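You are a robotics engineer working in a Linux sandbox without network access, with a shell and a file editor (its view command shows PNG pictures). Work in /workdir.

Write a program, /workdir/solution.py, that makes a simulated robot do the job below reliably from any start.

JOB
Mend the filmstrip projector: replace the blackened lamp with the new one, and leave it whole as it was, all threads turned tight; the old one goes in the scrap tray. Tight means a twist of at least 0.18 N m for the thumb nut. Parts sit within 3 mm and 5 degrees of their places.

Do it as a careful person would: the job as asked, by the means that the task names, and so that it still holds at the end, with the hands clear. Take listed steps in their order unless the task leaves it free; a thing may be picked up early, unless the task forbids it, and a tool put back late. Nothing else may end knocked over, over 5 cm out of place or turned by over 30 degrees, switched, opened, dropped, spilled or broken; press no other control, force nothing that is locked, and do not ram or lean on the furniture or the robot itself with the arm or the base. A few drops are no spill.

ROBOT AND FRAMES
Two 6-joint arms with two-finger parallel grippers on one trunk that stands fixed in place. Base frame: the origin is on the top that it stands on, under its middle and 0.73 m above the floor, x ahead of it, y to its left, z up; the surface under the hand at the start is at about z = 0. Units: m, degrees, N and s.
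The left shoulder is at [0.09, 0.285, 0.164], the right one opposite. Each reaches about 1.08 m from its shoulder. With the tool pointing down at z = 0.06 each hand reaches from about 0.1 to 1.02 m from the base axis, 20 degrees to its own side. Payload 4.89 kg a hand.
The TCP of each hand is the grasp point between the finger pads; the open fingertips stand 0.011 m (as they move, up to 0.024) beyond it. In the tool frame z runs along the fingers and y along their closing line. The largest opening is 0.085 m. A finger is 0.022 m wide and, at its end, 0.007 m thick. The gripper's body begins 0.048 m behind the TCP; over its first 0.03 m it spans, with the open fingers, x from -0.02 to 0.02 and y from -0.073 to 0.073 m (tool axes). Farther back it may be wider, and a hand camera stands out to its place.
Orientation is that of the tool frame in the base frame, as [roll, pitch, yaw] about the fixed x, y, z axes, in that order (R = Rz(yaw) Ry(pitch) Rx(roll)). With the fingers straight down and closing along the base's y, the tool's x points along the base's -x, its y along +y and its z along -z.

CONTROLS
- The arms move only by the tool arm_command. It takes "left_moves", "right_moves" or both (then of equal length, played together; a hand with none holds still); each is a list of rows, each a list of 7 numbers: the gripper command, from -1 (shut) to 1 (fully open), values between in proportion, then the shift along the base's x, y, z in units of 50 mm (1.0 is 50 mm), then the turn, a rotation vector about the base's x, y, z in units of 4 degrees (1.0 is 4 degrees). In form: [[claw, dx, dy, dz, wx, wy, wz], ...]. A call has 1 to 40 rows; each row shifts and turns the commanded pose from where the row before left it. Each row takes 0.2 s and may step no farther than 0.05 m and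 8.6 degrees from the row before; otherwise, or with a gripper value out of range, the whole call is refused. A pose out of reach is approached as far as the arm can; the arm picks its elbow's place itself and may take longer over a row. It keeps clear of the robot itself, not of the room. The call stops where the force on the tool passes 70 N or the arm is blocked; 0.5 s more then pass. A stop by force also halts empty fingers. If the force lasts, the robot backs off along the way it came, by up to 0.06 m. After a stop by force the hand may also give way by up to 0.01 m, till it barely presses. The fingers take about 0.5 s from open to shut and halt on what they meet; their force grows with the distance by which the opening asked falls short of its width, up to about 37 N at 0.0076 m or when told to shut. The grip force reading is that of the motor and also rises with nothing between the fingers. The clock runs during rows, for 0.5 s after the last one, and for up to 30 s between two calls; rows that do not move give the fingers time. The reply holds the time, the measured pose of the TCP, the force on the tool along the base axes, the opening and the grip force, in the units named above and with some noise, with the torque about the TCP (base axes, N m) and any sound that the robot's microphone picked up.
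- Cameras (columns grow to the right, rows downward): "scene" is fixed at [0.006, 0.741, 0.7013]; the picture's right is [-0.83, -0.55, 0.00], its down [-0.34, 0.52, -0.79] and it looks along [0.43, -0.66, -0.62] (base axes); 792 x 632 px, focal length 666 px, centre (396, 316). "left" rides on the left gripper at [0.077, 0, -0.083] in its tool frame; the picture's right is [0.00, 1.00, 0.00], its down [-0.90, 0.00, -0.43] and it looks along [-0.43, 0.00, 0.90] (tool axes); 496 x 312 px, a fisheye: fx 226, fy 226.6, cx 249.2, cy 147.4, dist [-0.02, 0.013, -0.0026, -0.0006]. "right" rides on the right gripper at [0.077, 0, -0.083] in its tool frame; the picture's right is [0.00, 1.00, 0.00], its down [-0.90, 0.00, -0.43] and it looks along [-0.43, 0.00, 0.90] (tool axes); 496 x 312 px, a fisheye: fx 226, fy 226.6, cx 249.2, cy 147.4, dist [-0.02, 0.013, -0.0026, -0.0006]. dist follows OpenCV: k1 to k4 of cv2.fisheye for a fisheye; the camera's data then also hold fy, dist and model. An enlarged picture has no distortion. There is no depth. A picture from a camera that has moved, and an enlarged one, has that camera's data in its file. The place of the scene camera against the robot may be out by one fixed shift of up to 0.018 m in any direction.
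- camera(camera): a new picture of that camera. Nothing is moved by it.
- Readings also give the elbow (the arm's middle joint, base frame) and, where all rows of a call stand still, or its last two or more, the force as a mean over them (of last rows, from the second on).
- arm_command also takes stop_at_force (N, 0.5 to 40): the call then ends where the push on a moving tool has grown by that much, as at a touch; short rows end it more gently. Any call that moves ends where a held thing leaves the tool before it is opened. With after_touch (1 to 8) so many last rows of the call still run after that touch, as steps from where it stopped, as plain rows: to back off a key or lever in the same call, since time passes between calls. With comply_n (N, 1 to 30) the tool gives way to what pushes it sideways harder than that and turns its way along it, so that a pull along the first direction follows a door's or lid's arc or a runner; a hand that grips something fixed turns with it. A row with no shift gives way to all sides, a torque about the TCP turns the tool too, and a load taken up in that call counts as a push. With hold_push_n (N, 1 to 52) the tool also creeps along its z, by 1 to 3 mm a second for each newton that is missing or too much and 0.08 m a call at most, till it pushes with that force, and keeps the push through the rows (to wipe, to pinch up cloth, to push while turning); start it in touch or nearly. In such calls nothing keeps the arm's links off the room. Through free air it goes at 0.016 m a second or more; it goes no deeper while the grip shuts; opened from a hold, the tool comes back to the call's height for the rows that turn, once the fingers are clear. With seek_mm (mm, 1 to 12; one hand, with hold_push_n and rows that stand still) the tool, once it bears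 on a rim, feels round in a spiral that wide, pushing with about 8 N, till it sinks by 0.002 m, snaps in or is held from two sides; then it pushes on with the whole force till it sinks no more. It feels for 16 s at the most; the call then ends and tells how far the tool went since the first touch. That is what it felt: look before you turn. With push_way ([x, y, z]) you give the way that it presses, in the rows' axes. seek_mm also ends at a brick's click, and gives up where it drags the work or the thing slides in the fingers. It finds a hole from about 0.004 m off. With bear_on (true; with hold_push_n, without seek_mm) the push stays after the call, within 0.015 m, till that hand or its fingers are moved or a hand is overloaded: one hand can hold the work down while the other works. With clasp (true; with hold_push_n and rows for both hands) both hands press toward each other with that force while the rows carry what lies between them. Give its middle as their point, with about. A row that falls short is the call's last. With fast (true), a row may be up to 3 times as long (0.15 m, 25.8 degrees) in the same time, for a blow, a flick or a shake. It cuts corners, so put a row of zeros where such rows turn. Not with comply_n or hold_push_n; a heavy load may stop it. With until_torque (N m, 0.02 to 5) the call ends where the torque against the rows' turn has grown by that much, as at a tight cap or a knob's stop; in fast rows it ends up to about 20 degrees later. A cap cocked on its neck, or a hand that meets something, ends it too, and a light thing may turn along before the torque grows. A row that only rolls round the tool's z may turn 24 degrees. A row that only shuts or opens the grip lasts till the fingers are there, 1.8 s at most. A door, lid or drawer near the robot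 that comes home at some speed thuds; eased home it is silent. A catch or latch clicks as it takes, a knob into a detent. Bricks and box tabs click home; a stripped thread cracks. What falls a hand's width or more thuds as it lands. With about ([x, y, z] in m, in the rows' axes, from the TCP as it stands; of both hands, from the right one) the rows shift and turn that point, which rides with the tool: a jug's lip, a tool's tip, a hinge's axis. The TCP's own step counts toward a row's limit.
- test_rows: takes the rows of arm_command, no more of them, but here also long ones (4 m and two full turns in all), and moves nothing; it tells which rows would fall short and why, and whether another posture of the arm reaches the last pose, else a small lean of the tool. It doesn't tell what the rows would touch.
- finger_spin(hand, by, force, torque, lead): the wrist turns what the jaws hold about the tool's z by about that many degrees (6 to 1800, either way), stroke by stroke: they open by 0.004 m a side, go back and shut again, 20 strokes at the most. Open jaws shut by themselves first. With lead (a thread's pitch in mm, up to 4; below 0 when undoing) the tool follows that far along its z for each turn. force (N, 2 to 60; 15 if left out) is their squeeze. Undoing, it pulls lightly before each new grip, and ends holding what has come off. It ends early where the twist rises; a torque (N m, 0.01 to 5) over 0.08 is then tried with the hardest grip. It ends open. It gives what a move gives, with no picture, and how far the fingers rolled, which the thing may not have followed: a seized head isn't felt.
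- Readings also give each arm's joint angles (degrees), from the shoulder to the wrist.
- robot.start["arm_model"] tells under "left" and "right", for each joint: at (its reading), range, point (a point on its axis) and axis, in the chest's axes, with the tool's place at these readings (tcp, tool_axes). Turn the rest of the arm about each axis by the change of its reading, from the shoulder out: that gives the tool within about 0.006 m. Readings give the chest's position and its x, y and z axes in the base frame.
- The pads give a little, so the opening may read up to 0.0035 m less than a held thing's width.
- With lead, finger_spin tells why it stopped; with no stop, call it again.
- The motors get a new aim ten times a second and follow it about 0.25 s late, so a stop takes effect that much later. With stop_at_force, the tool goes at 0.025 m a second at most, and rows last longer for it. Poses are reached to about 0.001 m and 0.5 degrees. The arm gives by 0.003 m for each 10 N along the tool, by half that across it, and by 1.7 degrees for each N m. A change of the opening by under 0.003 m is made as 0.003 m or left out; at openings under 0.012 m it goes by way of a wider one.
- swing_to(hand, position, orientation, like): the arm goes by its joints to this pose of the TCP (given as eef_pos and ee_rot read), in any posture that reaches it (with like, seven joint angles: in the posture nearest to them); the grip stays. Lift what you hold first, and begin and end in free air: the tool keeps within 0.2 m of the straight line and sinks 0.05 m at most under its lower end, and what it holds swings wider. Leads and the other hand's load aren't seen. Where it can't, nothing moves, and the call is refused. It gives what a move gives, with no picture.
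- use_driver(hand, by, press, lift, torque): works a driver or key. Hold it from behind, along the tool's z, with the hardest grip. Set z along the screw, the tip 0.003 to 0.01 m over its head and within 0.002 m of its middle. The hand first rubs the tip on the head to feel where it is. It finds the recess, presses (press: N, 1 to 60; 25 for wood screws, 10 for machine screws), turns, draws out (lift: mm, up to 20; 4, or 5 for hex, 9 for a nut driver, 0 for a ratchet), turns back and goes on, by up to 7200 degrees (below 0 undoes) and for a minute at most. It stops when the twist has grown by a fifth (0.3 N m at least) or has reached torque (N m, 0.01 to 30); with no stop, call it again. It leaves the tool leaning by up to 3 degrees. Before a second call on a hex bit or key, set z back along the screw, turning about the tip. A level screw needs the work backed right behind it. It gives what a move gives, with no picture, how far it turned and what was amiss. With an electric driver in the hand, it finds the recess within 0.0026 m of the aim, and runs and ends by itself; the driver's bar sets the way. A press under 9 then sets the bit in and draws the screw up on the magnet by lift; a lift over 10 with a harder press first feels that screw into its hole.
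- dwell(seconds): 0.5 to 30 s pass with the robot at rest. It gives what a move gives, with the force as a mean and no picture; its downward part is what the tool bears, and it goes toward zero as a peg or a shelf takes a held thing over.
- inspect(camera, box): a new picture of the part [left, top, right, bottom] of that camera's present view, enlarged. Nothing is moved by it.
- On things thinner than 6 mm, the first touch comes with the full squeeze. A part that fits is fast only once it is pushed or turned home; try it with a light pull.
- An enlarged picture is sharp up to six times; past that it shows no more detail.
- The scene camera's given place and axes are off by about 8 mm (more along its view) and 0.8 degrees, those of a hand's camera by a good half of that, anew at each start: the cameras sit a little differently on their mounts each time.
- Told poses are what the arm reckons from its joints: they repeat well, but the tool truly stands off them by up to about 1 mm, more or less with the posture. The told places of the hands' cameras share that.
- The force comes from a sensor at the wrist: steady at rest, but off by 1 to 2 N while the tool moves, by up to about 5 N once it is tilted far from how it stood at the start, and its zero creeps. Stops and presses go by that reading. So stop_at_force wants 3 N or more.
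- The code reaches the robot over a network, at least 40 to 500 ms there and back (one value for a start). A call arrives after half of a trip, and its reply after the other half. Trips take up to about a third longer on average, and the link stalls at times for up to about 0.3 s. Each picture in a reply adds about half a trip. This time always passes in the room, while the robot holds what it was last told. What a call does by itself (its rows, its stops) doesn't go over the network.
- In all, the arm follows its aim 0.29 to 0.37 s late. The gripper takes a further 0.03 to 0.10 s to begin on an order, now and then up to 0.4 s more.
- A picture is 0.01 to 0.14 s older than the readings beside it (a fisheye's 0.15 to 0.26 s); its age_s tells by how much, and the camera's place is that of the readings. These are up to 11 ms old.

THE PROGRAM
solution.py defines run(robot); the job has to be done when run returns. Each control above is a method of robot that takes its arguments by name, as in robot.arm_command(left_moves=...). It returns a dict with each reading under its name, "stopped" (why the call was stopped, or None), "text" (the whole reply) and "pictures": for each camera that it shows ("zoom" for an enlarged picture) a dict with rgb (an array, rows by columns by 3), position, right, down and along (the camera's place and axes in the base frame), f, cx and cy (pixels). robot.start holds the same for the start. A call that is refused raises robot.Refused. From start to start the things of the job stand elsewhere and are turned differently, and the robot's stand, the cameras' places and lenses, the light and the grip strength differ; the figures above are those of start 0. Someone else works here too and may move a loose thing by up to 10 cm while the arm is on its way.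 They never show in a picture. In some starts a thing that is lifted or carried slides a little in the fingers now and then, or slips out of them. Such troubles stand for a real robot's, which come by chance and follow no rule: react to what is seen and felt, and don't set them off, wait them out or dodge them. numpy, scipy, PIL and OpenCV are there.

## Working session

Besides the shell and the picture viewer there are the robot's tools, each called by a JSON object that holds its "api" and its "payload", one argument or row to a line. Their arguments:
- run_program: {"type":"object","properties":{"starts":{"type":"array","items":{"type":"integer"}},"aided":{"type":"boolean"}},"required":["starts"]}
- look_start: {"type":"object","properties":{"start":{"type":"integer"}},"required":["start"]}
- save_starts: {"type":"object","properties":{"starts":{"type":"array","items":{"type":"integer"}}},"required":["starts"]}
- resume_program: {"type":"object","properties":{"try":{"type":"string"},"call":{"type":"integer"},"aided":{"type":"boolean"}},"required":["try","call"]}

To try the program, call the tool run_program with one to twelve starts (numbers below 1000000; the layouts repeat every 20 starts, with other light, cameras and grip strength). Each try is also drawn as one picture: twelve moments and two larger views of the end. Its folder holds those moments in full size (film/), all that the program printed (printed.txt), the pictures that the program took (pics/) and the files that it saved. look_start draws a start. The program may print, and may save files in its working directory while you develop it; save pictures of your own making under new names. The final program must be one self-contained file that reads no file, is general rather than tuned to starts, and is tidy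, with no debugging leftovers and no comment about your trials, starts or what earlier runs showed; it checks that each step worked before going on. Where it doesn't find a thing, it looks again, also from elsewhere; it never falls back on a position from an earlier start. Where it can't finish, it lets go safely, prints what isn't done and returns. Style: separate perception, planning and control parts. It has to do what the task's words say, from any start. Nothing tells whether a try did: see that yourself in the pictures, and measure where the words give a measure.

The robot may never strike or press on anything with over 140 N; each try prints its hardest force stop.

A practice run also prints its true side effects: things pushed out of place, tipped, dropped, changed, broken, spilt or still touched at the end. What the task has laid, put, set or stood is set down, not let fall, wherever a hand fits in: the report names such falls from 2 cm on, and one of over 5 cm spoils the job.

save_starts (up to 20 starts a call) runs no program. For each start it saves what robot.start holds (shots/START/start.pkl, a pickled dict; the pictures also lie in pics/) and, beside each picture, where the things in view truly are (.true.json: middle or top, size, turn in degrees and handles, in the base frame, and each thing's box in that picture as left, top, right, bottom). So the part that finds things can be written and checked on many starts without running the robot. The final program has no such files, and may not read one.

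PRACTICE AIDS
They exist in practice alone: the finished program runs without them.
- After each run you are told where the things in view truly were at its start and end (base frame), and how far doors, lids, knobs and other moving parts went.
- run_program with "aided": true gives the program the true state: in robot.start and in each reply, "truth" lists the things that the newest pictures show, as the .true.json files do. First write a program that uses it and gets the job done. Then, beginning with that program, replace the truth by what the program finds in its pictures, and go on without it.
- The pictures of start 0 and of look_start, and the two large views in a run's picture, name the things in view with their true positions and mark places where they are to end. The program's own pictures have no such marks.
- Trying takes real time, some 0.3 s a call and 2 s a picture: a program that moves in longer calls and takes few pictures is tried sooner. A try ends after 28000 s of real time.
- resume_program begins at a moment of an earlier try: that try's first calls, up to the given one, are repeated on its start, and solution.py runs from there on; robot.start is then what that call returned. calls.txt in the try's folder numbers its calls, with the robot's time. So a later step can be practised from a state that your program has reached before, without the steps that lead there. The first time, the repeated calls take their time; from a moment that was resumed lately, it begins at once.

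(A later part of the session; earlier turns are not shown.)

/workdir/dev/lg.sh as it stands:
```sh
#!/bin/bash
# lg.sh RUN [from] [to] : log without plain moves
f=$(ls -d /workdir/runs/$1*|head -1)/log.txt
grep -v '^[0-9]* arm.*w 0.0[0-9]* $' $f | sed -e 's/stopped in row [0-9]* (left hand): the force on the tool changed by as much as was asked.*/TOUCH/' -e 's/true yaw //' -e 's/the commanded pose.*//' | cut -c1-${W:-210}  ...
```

```bash
cd /workdir; dev/lg.sh 019 | grep -v "stop_at_force': 6" | cut -c1-190; grep -c . runs/019_start2/log.txt
```

```text
== 11 fit the new lamp after call 249 cpu 1
   measure 255 new lamp True sup 0.60 (214.7 -93.8 0.1) yaw -82.0 tilt 0.1 moved [-0.3  2.4  0.1] ERR [0.7 0.2 0.1] 131.0 tilt 0 0.1s
   load 260 new lamp True sup 0.55 moved [ 0.2 -0.1 -0.6] [-0.   0.2  0. ] ERR [ 0.7 -0.3  0.1] 131.0 tilt 0 0.1s
   measure 264 projector True sup 0.54 (329.6 120.6 0.4) yaw -0.1 tilt 0.1 moved [0.  0.8 0.1] ERR [-0.4  0.4  0.2] -90.0 tilt 0 0.4s
   load 265 new lamp True sup 0.52 moved [-0.4 -0.   0.4] [-0.1  0.1  0. ] ERR [ 1.3 -0.5  0.2] 132.0 tilt 0 0.3s
   measure 268 projector True sup 0.54 (329.5 120.6 0.4) yaw -0.1 tilt 0.1 moved [-0.2 -0.   0. ] ERR [-0.6  0.4  0.3] -90.0 tilt 0 0.4s
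   load 269 new lamp True sup 0.53 moved [ 1.3  0.1 -1.8] [ 0.1 -1.5  0. ] ERR [-1.  -0.6  1.5] 131.0 tilt 0 0.1s
270 arm 724.5 l [0.3325, 0.12, 0.1134] [-179.6, -1.3, -179.9] F [0.2, 0.4, 0.2] w 0.0243 {'stop_at_force': 5.0}
272 arm 727.5 l [0.3312, 0.1198, 0.0992] [179.8, -1.2, 179.7] F [0.3, -0.4, 1.7] w 0.0243 {'stop_at_force': 5.0} TOUCH
273 arm 730.2 l [0.3306, 0.12, 0.0978] [179.9, -1.1, 179.8] F [-4.9, 2.4, 20.3] w 0.0243 {'hold_push_n': 22, 'push_way': [0, 0, -1]} heard: snap
   measure 277 new lamp True sup 0.61 (329.9 120.1 42.5) yaw 7.6 tilt 0.1 moved [ 0.4 -0.3  0.1] ERR [0.9 0.  0.5] 131.0 tilt 0 0.1s
== 12 fit the chimney after call 277 cpu 3
   measure 283 chimney True sup 0.79 (280.3 224.6 -0.0) yaw -5.6 tilt 0.4 moved [ 0.1 -0.1  0. ] ERR [ 1.3  0.4 -0. ] -90.0 tilt 0 0.1s
   load 288 chimney True sup 0.77 moved [ 0.4 -0.1 -0. ] [ 0.2  0.1 -0. ] ERR [ 0.4 -0.5  0.7] -90.0 tilt 0 0.1s
   measure 292 projector True sup 0.57 (329.7 120.7 0.4) yaw -0.1 tilt 0.2 moved [ 0.2  0.1 -0. ] ERR [-0.4  0.4  0.2] -90.0 tilt 0 0.4s
   load 293 chimney True sup 0.67 moved [ 0.  0. -0.] [ 0.  0. -0.] ERR [ 0.  -0.3  1.2] -90.0 tilt 0 0.1s
   measure 296 projector True sup 0.56 (329.8 120.4 0.4) yaw -0.1 tilt 0.2 moved [ 0.1 -0.3  0. ] ERR [-0.3  0.1  0.2] -90.0 tilt 0 0.4s
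   load 297 chimney True sup 0.67 moved [-0.1 -0.   0.1] [ 0. -0.  0.] ERR [ 0.7 -0.7  0.3] -90.0 tilt 0 0.1s
298 arm 765.2 l [0.3302, 0.1202, 0.1304] [-180.0, -0.1, 179.7] F [0.6, 0.0, 0.1] w 0.0441 {'stop_at_force': 5.0}
300 arm 768.1 l [0.3295, 0.1198, 0.1178] [-180.0, 0.5, 180.0] F [0.9, 0.1, 1.3] w 0.0441 {'stop_at_force': 5.0} TOUCH
   measure 303 chimney True sup 0.70 (329.4 120.3 36.4) yaw 2.2 tilt 0.2 moved [-0.4  0.1 -0. ] ERR [0.4 0.2 0.4] -90.0 tilt 0 0.1s
== 13 fit the clamp bar after call 303 cpu 5
   measure 309 clamp bar True sup 0.65 (344.2 319.8 0.0) yaw -0.0 tilt 0.1 moved [-0.2  0.1  0. ] ERR [ 1.2 -0.2 -1. ] -90.0 tilt 0 0.1s
   load 314 clamp bar True sup 0.58 moved [-0.1  0.1 -1. ] [-0.  -0.3  0.2] ERR [1.1 0.4 0.7] -90.0 tilt 0 0.1s
   measure 318 projector True sup 0.53 (329.7 120.6 0.4) yaw -0.2 tilt 0.2 moved [-0.1  0.2  0.1] ERR [-0.4  0.3  0.2] -90.0 tilt 0 0.3s
   load 319 clamp bar True sup 0.59 moved [-0.2 -0.1  1. ] [-0.  -0.9 -0.1] ERR [ 1.4 -0.7 -0.2] -90.0 tilt 0 0.1s
   measure 322 projector True sup 0.58 (329.6 120.4 0.4) yaw -0.1 tilt 0.2 moved [-0.1 -0.1 -0. ] ERR [-0.5  0.1  0.2] -90.0 tilt 0 0.4s
   load 323 clamp bar True sup 0.60 moved [ 0.2  0.1 -0.9] [-0.   0.6  0. ] ERR [ 1.1 -0.5  1. ] -90.0 tilt 1 0.1s
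324 arm 796.1 l [0.3305, 0.1192, 0.1862] [-180.0, -0.7, 179.9] F [0.1, 0.1, -0.6] w 0.0141 {'stop_at_force': 5.0}
326 arm 800.7 l [0.3305, 0.1196, 0.1424] [179.7, -0.4, -179.6] F [0.1, 0.3, 1.1] w 0.0141 {'stop_at_force': 5.0} TOUCH
   measure 329 clamp bar True sup 0.71 (329.8 120.0 112.4) yaw 0.2 tilt 0.2 moved [0.3 0.1 0. ] ERR [0.8 0.  0.4] -90.0 tilt 0 0.1s
== 14 fit the hood after call 329 cpu 7
   measure 335 hood True sup 0.85 (167.5 16.4 0.4) yaw -0.1 tilt 0.2 moved [-0.1  0.   0.1] ERR [0.5 0.2 0.4] -90.0 tilt 0 0.1s
   load 340 hood True sup 0.84 moved [ 0.2 -0.  -0. ] [-0.   0.1  0. ] ERR [0.3 0.1 0.5] -90.0 tilt 0 0.1s
   measure 344 projector True sup 0.57 (329.4 120.7 0.3) yaw 0.0 tilt 0.3 moved [-0.2  0.2 -0.1] ERR [-0.7  0.3 -0. ] -90.0 tilt 0 0.3s
   load 345 hood True sup 0.80 moved [ 0.1 -0.1  0. ] [0.  0.1 0.1] ERR [ 0.3 -0.4  0. ] -90.0 tilt 0 0.1s
   measure 348 projector True sup 0.57 (329.2 120.9 0.2) yaw 0.5 tilt 0.3 moved [-0.2  0.2 -0.1] ERR [-0.4  0.5 -0. ] -90.0 tilt 0 0.5s
   load 349 hood True sup 0.81 moved [-0.1 -0.   0.1] [0.  0.  0.1] ERR [0.9 0.  0.8] -89.0 tilt 1 0.1s
350 arm 835.1 l [0.3289, 0.1201, 0.1583] [179.9, 0.1, -179.6] F [0.4, -0.1, -2.0] w 0.0581 {'stop_at_force': 5.0}
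352 arm 838.7 l [0.3292, 0.12, 0.1346] [179.7, 0.2, -179.8] F [1.1, 0.0, -1.8] w 0.0581 {'stop_at_force': 5.0} TOUCH
   measure 355 hood True sup 0.87 (329.3 120.6 30.1) yaw 0.2 tilt 0.3 moved [ 0.1 -0.1 -0.1] ERR [ 0.3 -0.6  0.1] -90.0 tilt 0 0.1s
== 15 screw the first nut tight after call 355 cpu 9
   measure 361 first nut True sup 0.60 (183.4 143.9 0.0) yaw 74.1 tilt 0.1 moved [ 0.  -0.3  0. ] ERR [ 0.4 -0.1  0. ] -15.0 tilt 0 0.1s
   load 366 first nut True sup 0.56 moved [ 0.1  0.  -0.6] [0. 0. 0.] ERR [ 0.4 -0.3  0.6] -15.0 tilt 0 0.1s
   measure 370 projector True sup 0.48 (329.5 120.7 0.3) yaw 0.1 tilt 0.3 moved [ 0.3 -0.2  0.1] ERR [-0.5  0.3  0. ] -90.0 tilt 0 0.3s
   load 371 first nut True sup 0.60 moved [ 0. -0.  0.] [ 0.  0. -0.] ERR [0.7 0.1 0.1] -14.0 tilt 0 0.1s
   measure 374 projector True sup 0.46 (329.7 120.6 0.3) yaw 0.1 tilt 0.3 moved [ 0.2 -0.1  0. ] ERR [-0.2  0.2  0. ] -90.0 tilt 0 0.3s
   load 375 first nut True sup 0.58 moved [-0.  0. -0.] [ 0.  -0.2 -0. ] ERR [ 0.7 -0.1  0.8] -14.0 tilt 0 0.1s
376 arm 866.3 l [0.288, 0.1199, 0.1826] [179.7, -0.1, -179.8] F [-0.3, 0.0, -0.1] w 0.0258 {'stop_at_force': 5.0}
378 arm 869.3 l [0.288, 0.1197, 0.167] [179.7, -0.1, -179.8] F [-0.2, 0.2, 1.7] w 0.0258 {'stop_at_force': 5.0} TOUCH
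379 fin 935.3 l [0.2868, 0.1203, 0.165] [-179.3, 0.1, 0.2] F [-0.1, -0.3, 0.6] w 0.0391 {'by': 1800, 'force': 30, 'lead': np.float64(1.0), 'torque': 0.27} fingers rolled: 1080.0 strokes: 7
   measure 380 first nut True sup 0.47 (287.9 120.1 138.4) yaw -6.1 tilt 0.2 moved [ 0.5  0.3 -0. ] ERR [0.9 0.  1.4] -15.0 tilt 0 0.1s
382 fin 999.9 l [0.2869, 0.1198, 0.1615] [-179.8, -0.2, -0.1] F [0.5, -0.7, 0.6] w 0.0391 {'by': 1800, 'force': 30, 'lead': np.float64(1.0), 'torque': 0.27} fingers rolled: 900.0 strokes: 6
   measure 383 first nut True sup 0.59 (286.8 120.6 134.9) yaw -5.9 tilt 0.2 moved [-1.   0.5 -0. ] ERR [0.8 0.5 0.9] 165.0 tilt 0 0.1s
385 fin 1035.4 l [0.2866, 0.1198, 0.161] [180.0, 0.0, 156.7] F [0.3, -0.1, 0.2] w 0.0391 {'by': 1800, 'force': 30, 'lead': np.float64(1.0), 'torque': 0.27} fingers rolled: 181.0 strokes: 4 s
   measure 387 first nut True sup 0.58 (286.4 120.2 134.3) yaw 1.0 tilt 0.3 moved [-1.3  0.4 -0. ] ERR [0.4 0.1 0.3] -37.0 tilt 0 0.2s
== 16 screw the second nut tight after call 387 cpu 11
   measure 393 second nut True sup 0.54 (376.4 208.8 0.1) yaw -105.2 tilt 0.4 moved [ 0.2 -0.1  0.1] ERR [ 0.4 -0.2  0.1] 165.0 tilt 0 0.1s
   load 398 second nut True sup 0.60 moved [-1.1 -0.1 -0.3] [ 0.  -0.7 -0. ] ERR [0.2 0.1 0.7] 165.0 tilt 0 0.1s
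   measure 402 projector True sup 0.70 (328.3 121.1 0.3) yaw 0.2 tilt 0.3 moved [-1.4  0.5  0. ] ERR [-0.5 -0.3  0. ] -90.0 tilt 0 0.4s
   load 403 second nut True sup 0.58 moved [ 0.1 -0.  -0. ] [ 0.   0.1 -0. ] ERR [0.5 0.1 0.7] -104.0 tilt 0 0.1s
   measure 406 projector True sup 0.67 (328.5 121.1 0.3) yaw 0.2 tilt 0.3 moved [ 0.2  0.1 -0. ] ERR [-0.4 -0.3  0. ] -90.0 tilt 0 0.8s
   load 407 second nut True sup 0.61 moved [-0.1  0.1 -0. ] [ 0.  -0.1  0. ] ERR [-0.  -0.3  0.9] -104.0 tilt 1 0.1s
408 arm 1066.0 l [0.371, 0.1202, 0.183] [-179.9, -0.1, -179.9] F [-0.1, -0.3, 0.4] w 0.0258 {'stop_at_force': 5.0}
410 arm 1069.0 l [0.3699, 0.1206, 0.1671] [179.7, -0.2, -179.9] F [0.4, 0.2, 1.5] w 0.0258 {'stop_at_force': 5.0} TOUCH
411 fin 1136.1 l [0.3707, 0.1207, 0.1636] [-179.9, 0.0, -0.2] F [0.2, -0.8, 0.2] w 0.0391 {'by': 1800, 'force': 30, 'lead': np.float64(1.0), 'torque': 0.27} fingers rolled: 1080.0 strokes: 7
   measure 412 second nut True sup 0.59 (370.5 121.1 137.4) yaw 2.1 tilt 0.5 moved [0.1 0.4 0.1] ERR [0.5 0.  0.4] -105.0 tilt 0 0.1s
414 fin 1200.2 l [0.37, 0.1216, 0.16] [180.0, -0.7, 0.1] F [0.3, 0.1, 1.0] w 0.0391 {'by': 1800, 'force': 30, 'lead': np.float64(1.0), 'torque': 0.27} fingers rolled: 900.0 strokes: 6
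   measure 415 second nut True sup 0.50 (369.4 121.2 133.8) yaw -8.6 tilt 0.4 moved [-1.1  0.1  0.1] ERR [-0.6  0.1 -0.2] 75.0 tilt 0 0.1s
417 fin 1235.8 l [0.3702, 0.1208, 0.1589] [-179.9, -0.3, 164.4] F [0.3, 0.1, 0.2] w 0.0399 {'by': 1800, 'force': 30, 'lead': np.float64(1.0), 'torque': 0.27} fingers rolled: 181.0 strokes: 4
   measure 419 second nut True sup 0.58 (370.4 120.9 134.3) yaw -1.0 tilt 0.3 moved [-0.   0.4 -0. ] ERR [ 0.4 -0.2  0.3] -121.0 tilt 0 0.2s
== 17 check the work after call 419 cpu 15
154
```

View /workdir/runs/019_start2/film.png

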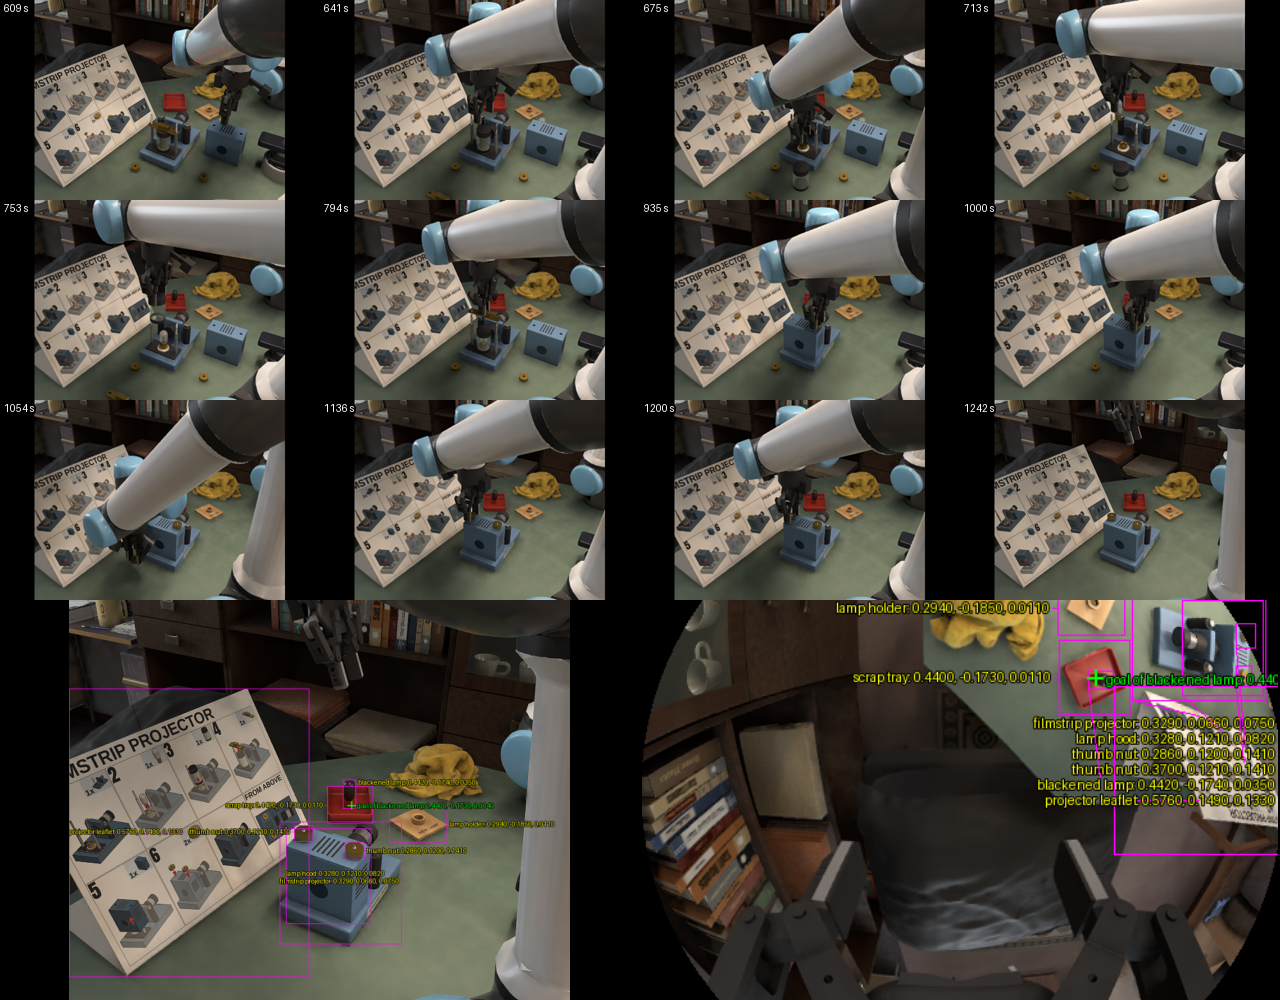

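```bash
cd /workdir && wc -l src/* dev/*
```

```text
   196 src/a_geometry.py
   183 src/b_models.py
   437 src/c_perception.py
   257 src/d_planning.py
   118 src/e_control.py
   393 src/f_job.py
    15 dev/build.py
    13 dev/cal0.py
    37 dev/cal1.py
    17 dev/col.py
     1 dev/corr.pkl
   116 dev/dbg.py
    24 dev/dimfit.py
    15 dev/dims.py
    12 dev/dims2.py
    30 dev/dims3.py
    14 dev/e1.py
    15 dev/e10.py
    11 dev/e2.py
    39 dev/e3.py
    47 dev/e4.py
    14 dev/e5.py
    18 dev/e6.py
    21 dev/e7.py
    35 dev/e8.py
    36 dev/e9.py
     9 dev/ed.py
     4 dev/lg.sh
    50 dev/lib0.py
   116 dev/lib1.py
    17 dev/mont.py
    45 dev/pl.py
    23 dev/t_over.py
    13 dev/t_tint.py
  2391 total
```

```bash
cd /workdir && cat src/f_job.py
```

```text
# ==================================================================================================
# The job
# ==================================================================================================

WORK_MIDDLE, WORK_RADIUS = np.array([0.36, 0.0, 0.0]), 0.45
VANTAGES = [pointing_down((0.37, y, 0.36), pitch=20) for y in (0.0, -0.18, 0.22)]
HIGH = 0.42


class Lost(Failure):
    """Things are not where they were."""

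    def __init__(self, *names):
        super().__init__(f"the {' and the '.join(names)} could not be seen in place")
        self.names = names


class Job:
    """The steps of the job. Each starts from the scene as it is, so it can be tried again."""

    TRIES = 5

    def __init__(self, robot):
        self.robot = robot
        self.arm = Arm(robot, "left")
        self.scene = Scene()
        self.eye = Eye(self.arm, self.scene)
        self.planner = Planner(self.arm, self.scene)
        self.pinch = None
        self.lost = []
        self.rough = set()

    def steps(self):
        steps = [("make room", self.make_room), ("find the projector", self.find_projector),
                 ("calibrate the camera", self.calibrate), ("find the other things", self.survey),
                 ("stand the new lamp up", self.stand_lamp)]
        steps += [(f"take the {name} off", partial(self.remove, name)) for name in (*NUTS, *COVERS[::-1])]
        steps += [("put the old lamp in the scrap tray", self.scrap)]
        steps += [(f"fit the {name}", partial(self.install, name)) for name in ("new lamp", *COVERS)]
        steps += [(f"screw the {name} tight", partial(self.fasten, name)) for name in NUTS]
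        return steps + [("check the work", self.check)]

    def attempt(self, label, step):
        for tried in range(self.TRIES):
            try:
                if tried:
                    self.recover()
                step()
                return True
            except Failure as failure:
                print(f"Trying to {label}: {failure}.")
                self.note(failure)
        return False

    def note(self, failure):
        if isinstance(failure, Dropped):
            self.lost.append(self.scene.held)
            self.scene.let_go(self.arm.pose)
            self.arm.held_width = None
        elif isinstance(failure, Lost):
            self.lost += [name for name in failure.names if name not in self.lost]

    # ---- Moving about ----------------------------------------------------------------------------

    def go(self, *goals):
        self.arm.follow(self.planner.first_route(goals))

    def travel(self, path):
        """Follow a path, and make sure before its descent that the things stand where they stood."""
        top = max(index for index, tool in enumerate(path) if tool[2, 3] > max(p[2, 3] for p in path) - 1e-4)
        self.arm.follow(path[:top + 1])
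        missing = self.eye.missing()
        if missing:
            raise Lost(*missing)
        if path[top + 1:]:
            self.arm.follow(path[top + 1:])

    def make_room(self):
        other = Arm(self.robot, "right")
        other.move(at_height(other.pose, HIGH), 0.04)
        other.move(pointing_down((0.50, -0.43, HIGH + 0.03)), 0.04)
        self.arm.move(at_height(self.arm.pose, HIGH), 0.04)

    def get_clear(self):
        """Take the hand out from among the things."""
        if self.scene.held:
            self.arm.move(shift(z=0.03) @ self.arm.pose, 0.008)
        else:
            self.arm.open(min(self.arm.opening + 0.012, FULL_OPENING))
            self.arm.move(backed_off(self.arm.pose), 0.01)

    def recover(self):
        self.get_clear()
        self.go(*VANTAGES)
        self.lost += [name for name in self.eye.missing() if name not in self.lost]
        self.lost.sort(key=list(KINDS).index)
        while self.lost:
            self.search(self.lost[0])
            self.lost.pop(0)

    # ---- Looking ---------------------------------------------------------------------------------

    def search(self, name):
        """Find a thing anew, near where it was or anywhere, from one vantage after another."""
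        areas = [(WORK_MIDDLE, WORK_RADIUS)]
        if name in self.scene.poses:
            areas.insert(0, (self.scene.body(name).middle, 0.14))
        for vantage in VANTAGES:
            if norm(place(vantage) - place(self.arm.pose)) > 0.01:
                self.go(vantage)
            wide = self.eye.view()
            if any(self.eye.find(name, wide, centre, radius) for centre, radius in areas):
                self.rough.add(name)
                return
        raise Failure(f"the {name} was not found")

    def examine(self, name):
        """Measure a part that may lie in any way, and what it may lie on, from two sides."""
        views = []
        for yaws in ((0, 180), (90, -90, 60, -60)):
            middle = self.scene.body(name).middle
            self.go(*(pointing_down(middle + (0, 0, height), yaw) for height in (0.11, 0.16, 0.22) for yaw in yaws))
            for support in ("tray", "holder"):
                if self.scene.body(support).distance(middle) < 0.06:
                    self.eye.measure(support, [self.eye.close_view(support)])
            views.append(self.eye.close_view(name))
            if not self.eye.measure(name, views, Eye.LOOSE):
                raise Lost(name)
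        self.rough.remove(name)

    def find_projector(self):
        self.scene.mounted = {"old lamp", *COVERS, *NUTS}
        self.search("projector")
        self.search("leaflet")

    def calibrate(self):
        """Find how the camera sits on its mount by looking at the hood from all round."""
        self.eye.correction = np.eye(4)
        views, poses = [], []
        for height, yaw, pitch in ((0.30, 0, 15), (0.22, 0, 0), (0.22, -110, 0), (0.22, 110, 0)):
            projector = self.scene.poses["projector"]
            self.go(pointing_down(carry(projector, (0, 0, height)), yaw, pitch))
            view = self.eye.close_view("hood").without("hood", "clamp bar", "chimney", "old lamp", "projector")
            pose = slide(view, self.scene.body("hood"), 0.016, np.eye(4))
            pose, support = fit_edges([view], Body(HOOD.shape, pose), (8, 8, 8, 1, 1, 4), np.eye(4))
            if support < HOOD.support:
                raise Lost("projector")
            views.append(view)
            poses.append(pose)
        correction, hood, miss = solve_mount(views, poses)
        if miss > 3.0:
            raise Lost("projector")
        self.eye.correction = correction
        self.scene.poses.update({name: hood @ inv(SEATS["hood"].pose) @ SEATS[name].pose for name in self.scene.mounted})
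        self.scene.poses["projector"] = hood @ inv(SEATS["hood"].pose)

    def survey(self):
        for name in ("tray", "holder", "new lamp"):
            self.search(name)
        for vantage in (VANTAGES[2], *VANTAGES[:2]):
            self.go(vantage)
            self.scene.table.update(self.eye.view())

    def locate(self, name):
        """Measure a thing that should be in view; one that lies on its side may have rolled."""
        radius = 0.022 if tilt(self.scene.poses[name]) > 45 else 0.010
        if not self.eye.measure(name, [self.eye.close_view(name)], radius=radius):
            raise Lost("projector" if name in self.scene.mounted else name)

    def check_load(self):
        if not self.eye.measure_load():
            raise Failure(f"the {self.scene.held} could not be made out in the hand")

    # ---- Taking and setting down -----------------------------------------------------------------

    def reach_for(self, name):
        """Put the open fingers round a part."""
        if name in self.rough:
            self.examine(name)
        grip, path = self.planner.grip(name)
        self.arm.open(grip.pinch.opening)
        self.travel(path)
        if name in self.scene.mounted:
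            self.locate("projector")
        self.locate(name)
        grip = self.planner.renewed(name, grip)
        self.arm.move(backed_off(grip.tool, 0.035))
        if self.arm.feel(grip.tool, 6) and norm(place(self.arm.pose) - place(grip.tool)) > 0.004:
            raise Lost(name)
        return grip

    def hold(self, name, grip):
        """Shut the fingers, which centres the part between them."""
        if not self.arm.close(grip.pinch.width):
            raise Lost(name)
        short = place(inv(self.arm.pose) @ grip.tool) * (1, 0, 1)
        self.scene.held, self.scene.in_hand, self.pinch = name, shift(*short) @ grip.in_hand, grip.pinch

    def unplug(self):
        """Pull the held lamp out of its socket little by little, but don't lift the projector by it."""
        start, rest = self.arm.pose[2, 3], self.arm.force[2]
        for _ in range(20):
            self.arm.ease(0.002)
            risen, pull = self.arm.pose[2, 3] - start, rest - self.arm.force[2]
            if risen > 0.003 and pull < 3:
                return
            if risen > 0.015:
                break
        self.arm.ease(-risen - self.arm.GIVE * pull)
        self.release()
        raise Failure("the lamp does not come out of its socket")

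    def lift(self, name):
        rise = 0.03
        if name in self.scene.mounted:
            if "lamp" in name.split():
                self.unplug()
            rise = POST_TOP + 0.008 - self.scene.load(self.arm.pose).pose[2, 3]
            self.scene.mounted.remove(name)
        self.arm.move(shift(z=rise) @ self.arm.pose, 0.008)

    def take(self, name):
        if self.scene.held != name:
            self.hold(name, self.reach_for(name))
            self.lift(name)
        self.check_load()

    def release(self):
        self.arm.open(self.pinch.opening)
        self.scene.let_go(self.arm.pose)
        self.arm.move(backed_off(self.arm.pose), 0.01)

    def put_down(self, name, spots, leans=(0,), on=None):
        """Stand the held part at one of the spots, or lay it there if it can't be stood up."""
        goal, path = self.planner.set_down(name, self.pinch, spots, leans)
        self.travel(path)
        if on:
            before = self.scene.poses[on]
            self.locate(on)
            goal = self.scene.poses[on] @ inv(before) @ goal
        self.check_load()
        tool = goal @ inv(self.scene.in_hand)
        self.arm.move(shift(z=0.012) @ tool)
        touched = self.arm.feel(shift(z=-0.008) @ tool, 4)
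        if not touched or self.arm.pose[2, 3] > tool[2, 3] + 0.005:
            raise Failure(f"the {name} did not come to rest where it should")
        self.release()
        self.scene.poses[name][2, 3] = goal[2, 3]
        self.locate(name)

    def park(self, name):
        self.put_down(name, self.planner.spots(name))

    def stand_lamp(self):
        for _ in range(4):
            if self.scene.held is None and tilt(self.scene.poses["new lamp"]) < 10:
                return
            self.take("new lamp")
            self.park("new lamp")
        raise Failure("the new lamp still lies on its side")

    # ---- Taking the projector apart --------------------------------------------------------------

    def unscrew(self, name):
        grip = self.reach_for(name)
        for _ in range(8):
            _, why = self.arm.spin(-1800)
            if "come off" in why:
                self.hold(name, Grip(grip.pinch, self.arm.pose @ grip.in_hand, grip.in_hand))
                self.lift(name)
                return
            self.centre_on(name, grip)
        raise Failure(f"the {name} does not come off")

    def centre_on(self, name, grip):
        """Set the open fingers square round a nut again."""
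        self.scene.poses[name][2, 3] = (self.arm.pose @ grip.in_hand)[2, 3]
        self.locate(name)
        over = np.r_[place(self.scene.poses[name])[:2], self.arm.pose[2, 3]]
        self.arm.move(pointing_down(over, heading(self.arm.pose[:3, 1]) - 90))

    def remove(self, name):
        if name in self.scene.mounted and name in NUTS:
            self.unscrew(name)
        if name in self.scene.mounted or self.scene.held == name:
            self.take(name)
            self.park(name)

    def in_tray(self, name):
        middle = carry(inv(self.scene.poses["tray"]), self.scene.body(name).middle)
        return self.scene.held != name and np.all(np.abs(middle) < (0.045, 0.035, 0.04))

    def scrap(self):
        if not self.in_tray("old lamp"):
            self.take("old lamp")
            spots = [(0, 0), (0.015, 0), (-0.015, 0), (0, 0.012), (0, -0.012)]
            self.put_down("old lamp", carry(self.scene.poses["tray"], [(*spot, TRAY_FLOOR) for spot in spots]),
                          leans=(0, 4, 8), on="tray")

    # ---- Putting it together ---------------------------------------------------------------------

    def take_upright(self, name):
        """Take a part so that it hangs straight under the hand, standing it up first if need be."""
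        for _ in range(5):
            self.take(name)
            if tilt(DOWN @ self.scene.in_hand) < (3 if name in NUTS else 6):
                return
            self.park(name)
        raise Failure(f"the {name} does not hang straight")

    def over_seat(self, name, height):
        """The tool's pose at which the held part is that high over its seat."""
        seat, in_hand = self.scene.seat(name), self.scene.in_hand
        twins = [seat @ turn(z=yaw) @ inv(in_hand) for yaw in ((0,) if name == "hood" else (0, 180))]
        return shift(z=height) @ max(twins, key=lambda tool: tool[1, 1])

    def height_over_seat(self, name):
        return self.arm.pose[2, 3] - self.over_seat(name, 0)[2, 3]

    def offer(self, name):
        """Line the held part up with its seat and lower it until it bears."""
        clear = POST_TOP + 0.02 - SEATS[name].pose[2, 3]
        aside = self.scene.poses["projector"][:3, 1] * (0.09 if name == "hood" else 0.035)
        self.travel(self.planner.first_route([shift(*aside) @ self.over_seat(name, clear)]))
        self.locate("projector")
        self.check_load()
        self.arm.move(self.over_seat(name, clear))
        self.arm.move(self.over_seat(name, clear - 0.008), 0.008)
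        self.locate("projector")
        self.check_load()
        if self.arm.feel(self.over_seat(name, SEATS[name].entry + 0.006)):
            raise Failure(f"the {name} met something over its seat")
        self.arm.move(self.over_seat(name, SEATS[name].entry + 0.003))
        self.arm.feel(self.over_seat(name, -0.004))

    def push_home(self, name):
        for force in (22, 34, 48):
            self.arm.press(force)
            if "snap" in self.arm.sounds:
                return
        raise Failure(f"the {name} did not snap in")

    def install(self, name):
        if name not in self.scene.mounted:
            self.take_upright(name)
            self.arm.sounds = ""
            self.offer(name)
            if self.height_over_seat(name) > 0.005:
                self.arm.press(8, seek_mm=3)
                self.arm.move(turned(self.arm.pose, turn(*rotation_between(self.arm.pose, self.over_seat(name, 0)))))
                self.arm.feel(shift(z=-0.004 - self.height_over_seat(name)) @ self.arm.pose)
            if self.height_over_seat(name) > 0.005:
                raise Failure(f"the {name} does not go down on its seat")
            if name == "new lamp":
                self.push_home(name)
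            self.scene.mounted.add(name)
            self.release()
            self.scene.poses[name] = self.scene.seat(name)
            self.locate(name)

    def fasten(self, name):
        self.take_upright(name)
        self.offer(name)
        if self.height_over_seat(name) > 0.011:
            self.arm.press(8, seek_mm=3)
        if self.height_over_seat(name) > 0.011:
            raise Failure(f"the {name} does not go onto its post")
        grip = Grip(self.pinch, self.scene.load(self.arm.pose).pose, self.scene.in_hand)
        self.scene.let_go(self.arm.pose)
        self.scene.mounted.add(name)
        for _ in range(6):
            _, why = self.arm.spin(1800, torque=0.27)
            if "rose to the torque" in why:
                break
            self.centre_on(name, grip)
        else:
            raise Failure(f"the {name} does not get tight")
        self.arm.move(backed_off(self.arm.pose), 0.01)
        self.scene.poses[name] = self.scene.seat(name)
        self.locate(name)

    def check(self):
        self.go(VANTAGES[0])


def run(robot):
    job = Job(robot)
    steps = job.steps()
    for index, (label, step) in enumerate(steps):
        if not job.attempt(label, step):
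            print("Not done:", "; ".join(label for label, _ in steps[index:]))
            return
    print("The lamp is replaced and the projector is whole again.")
```

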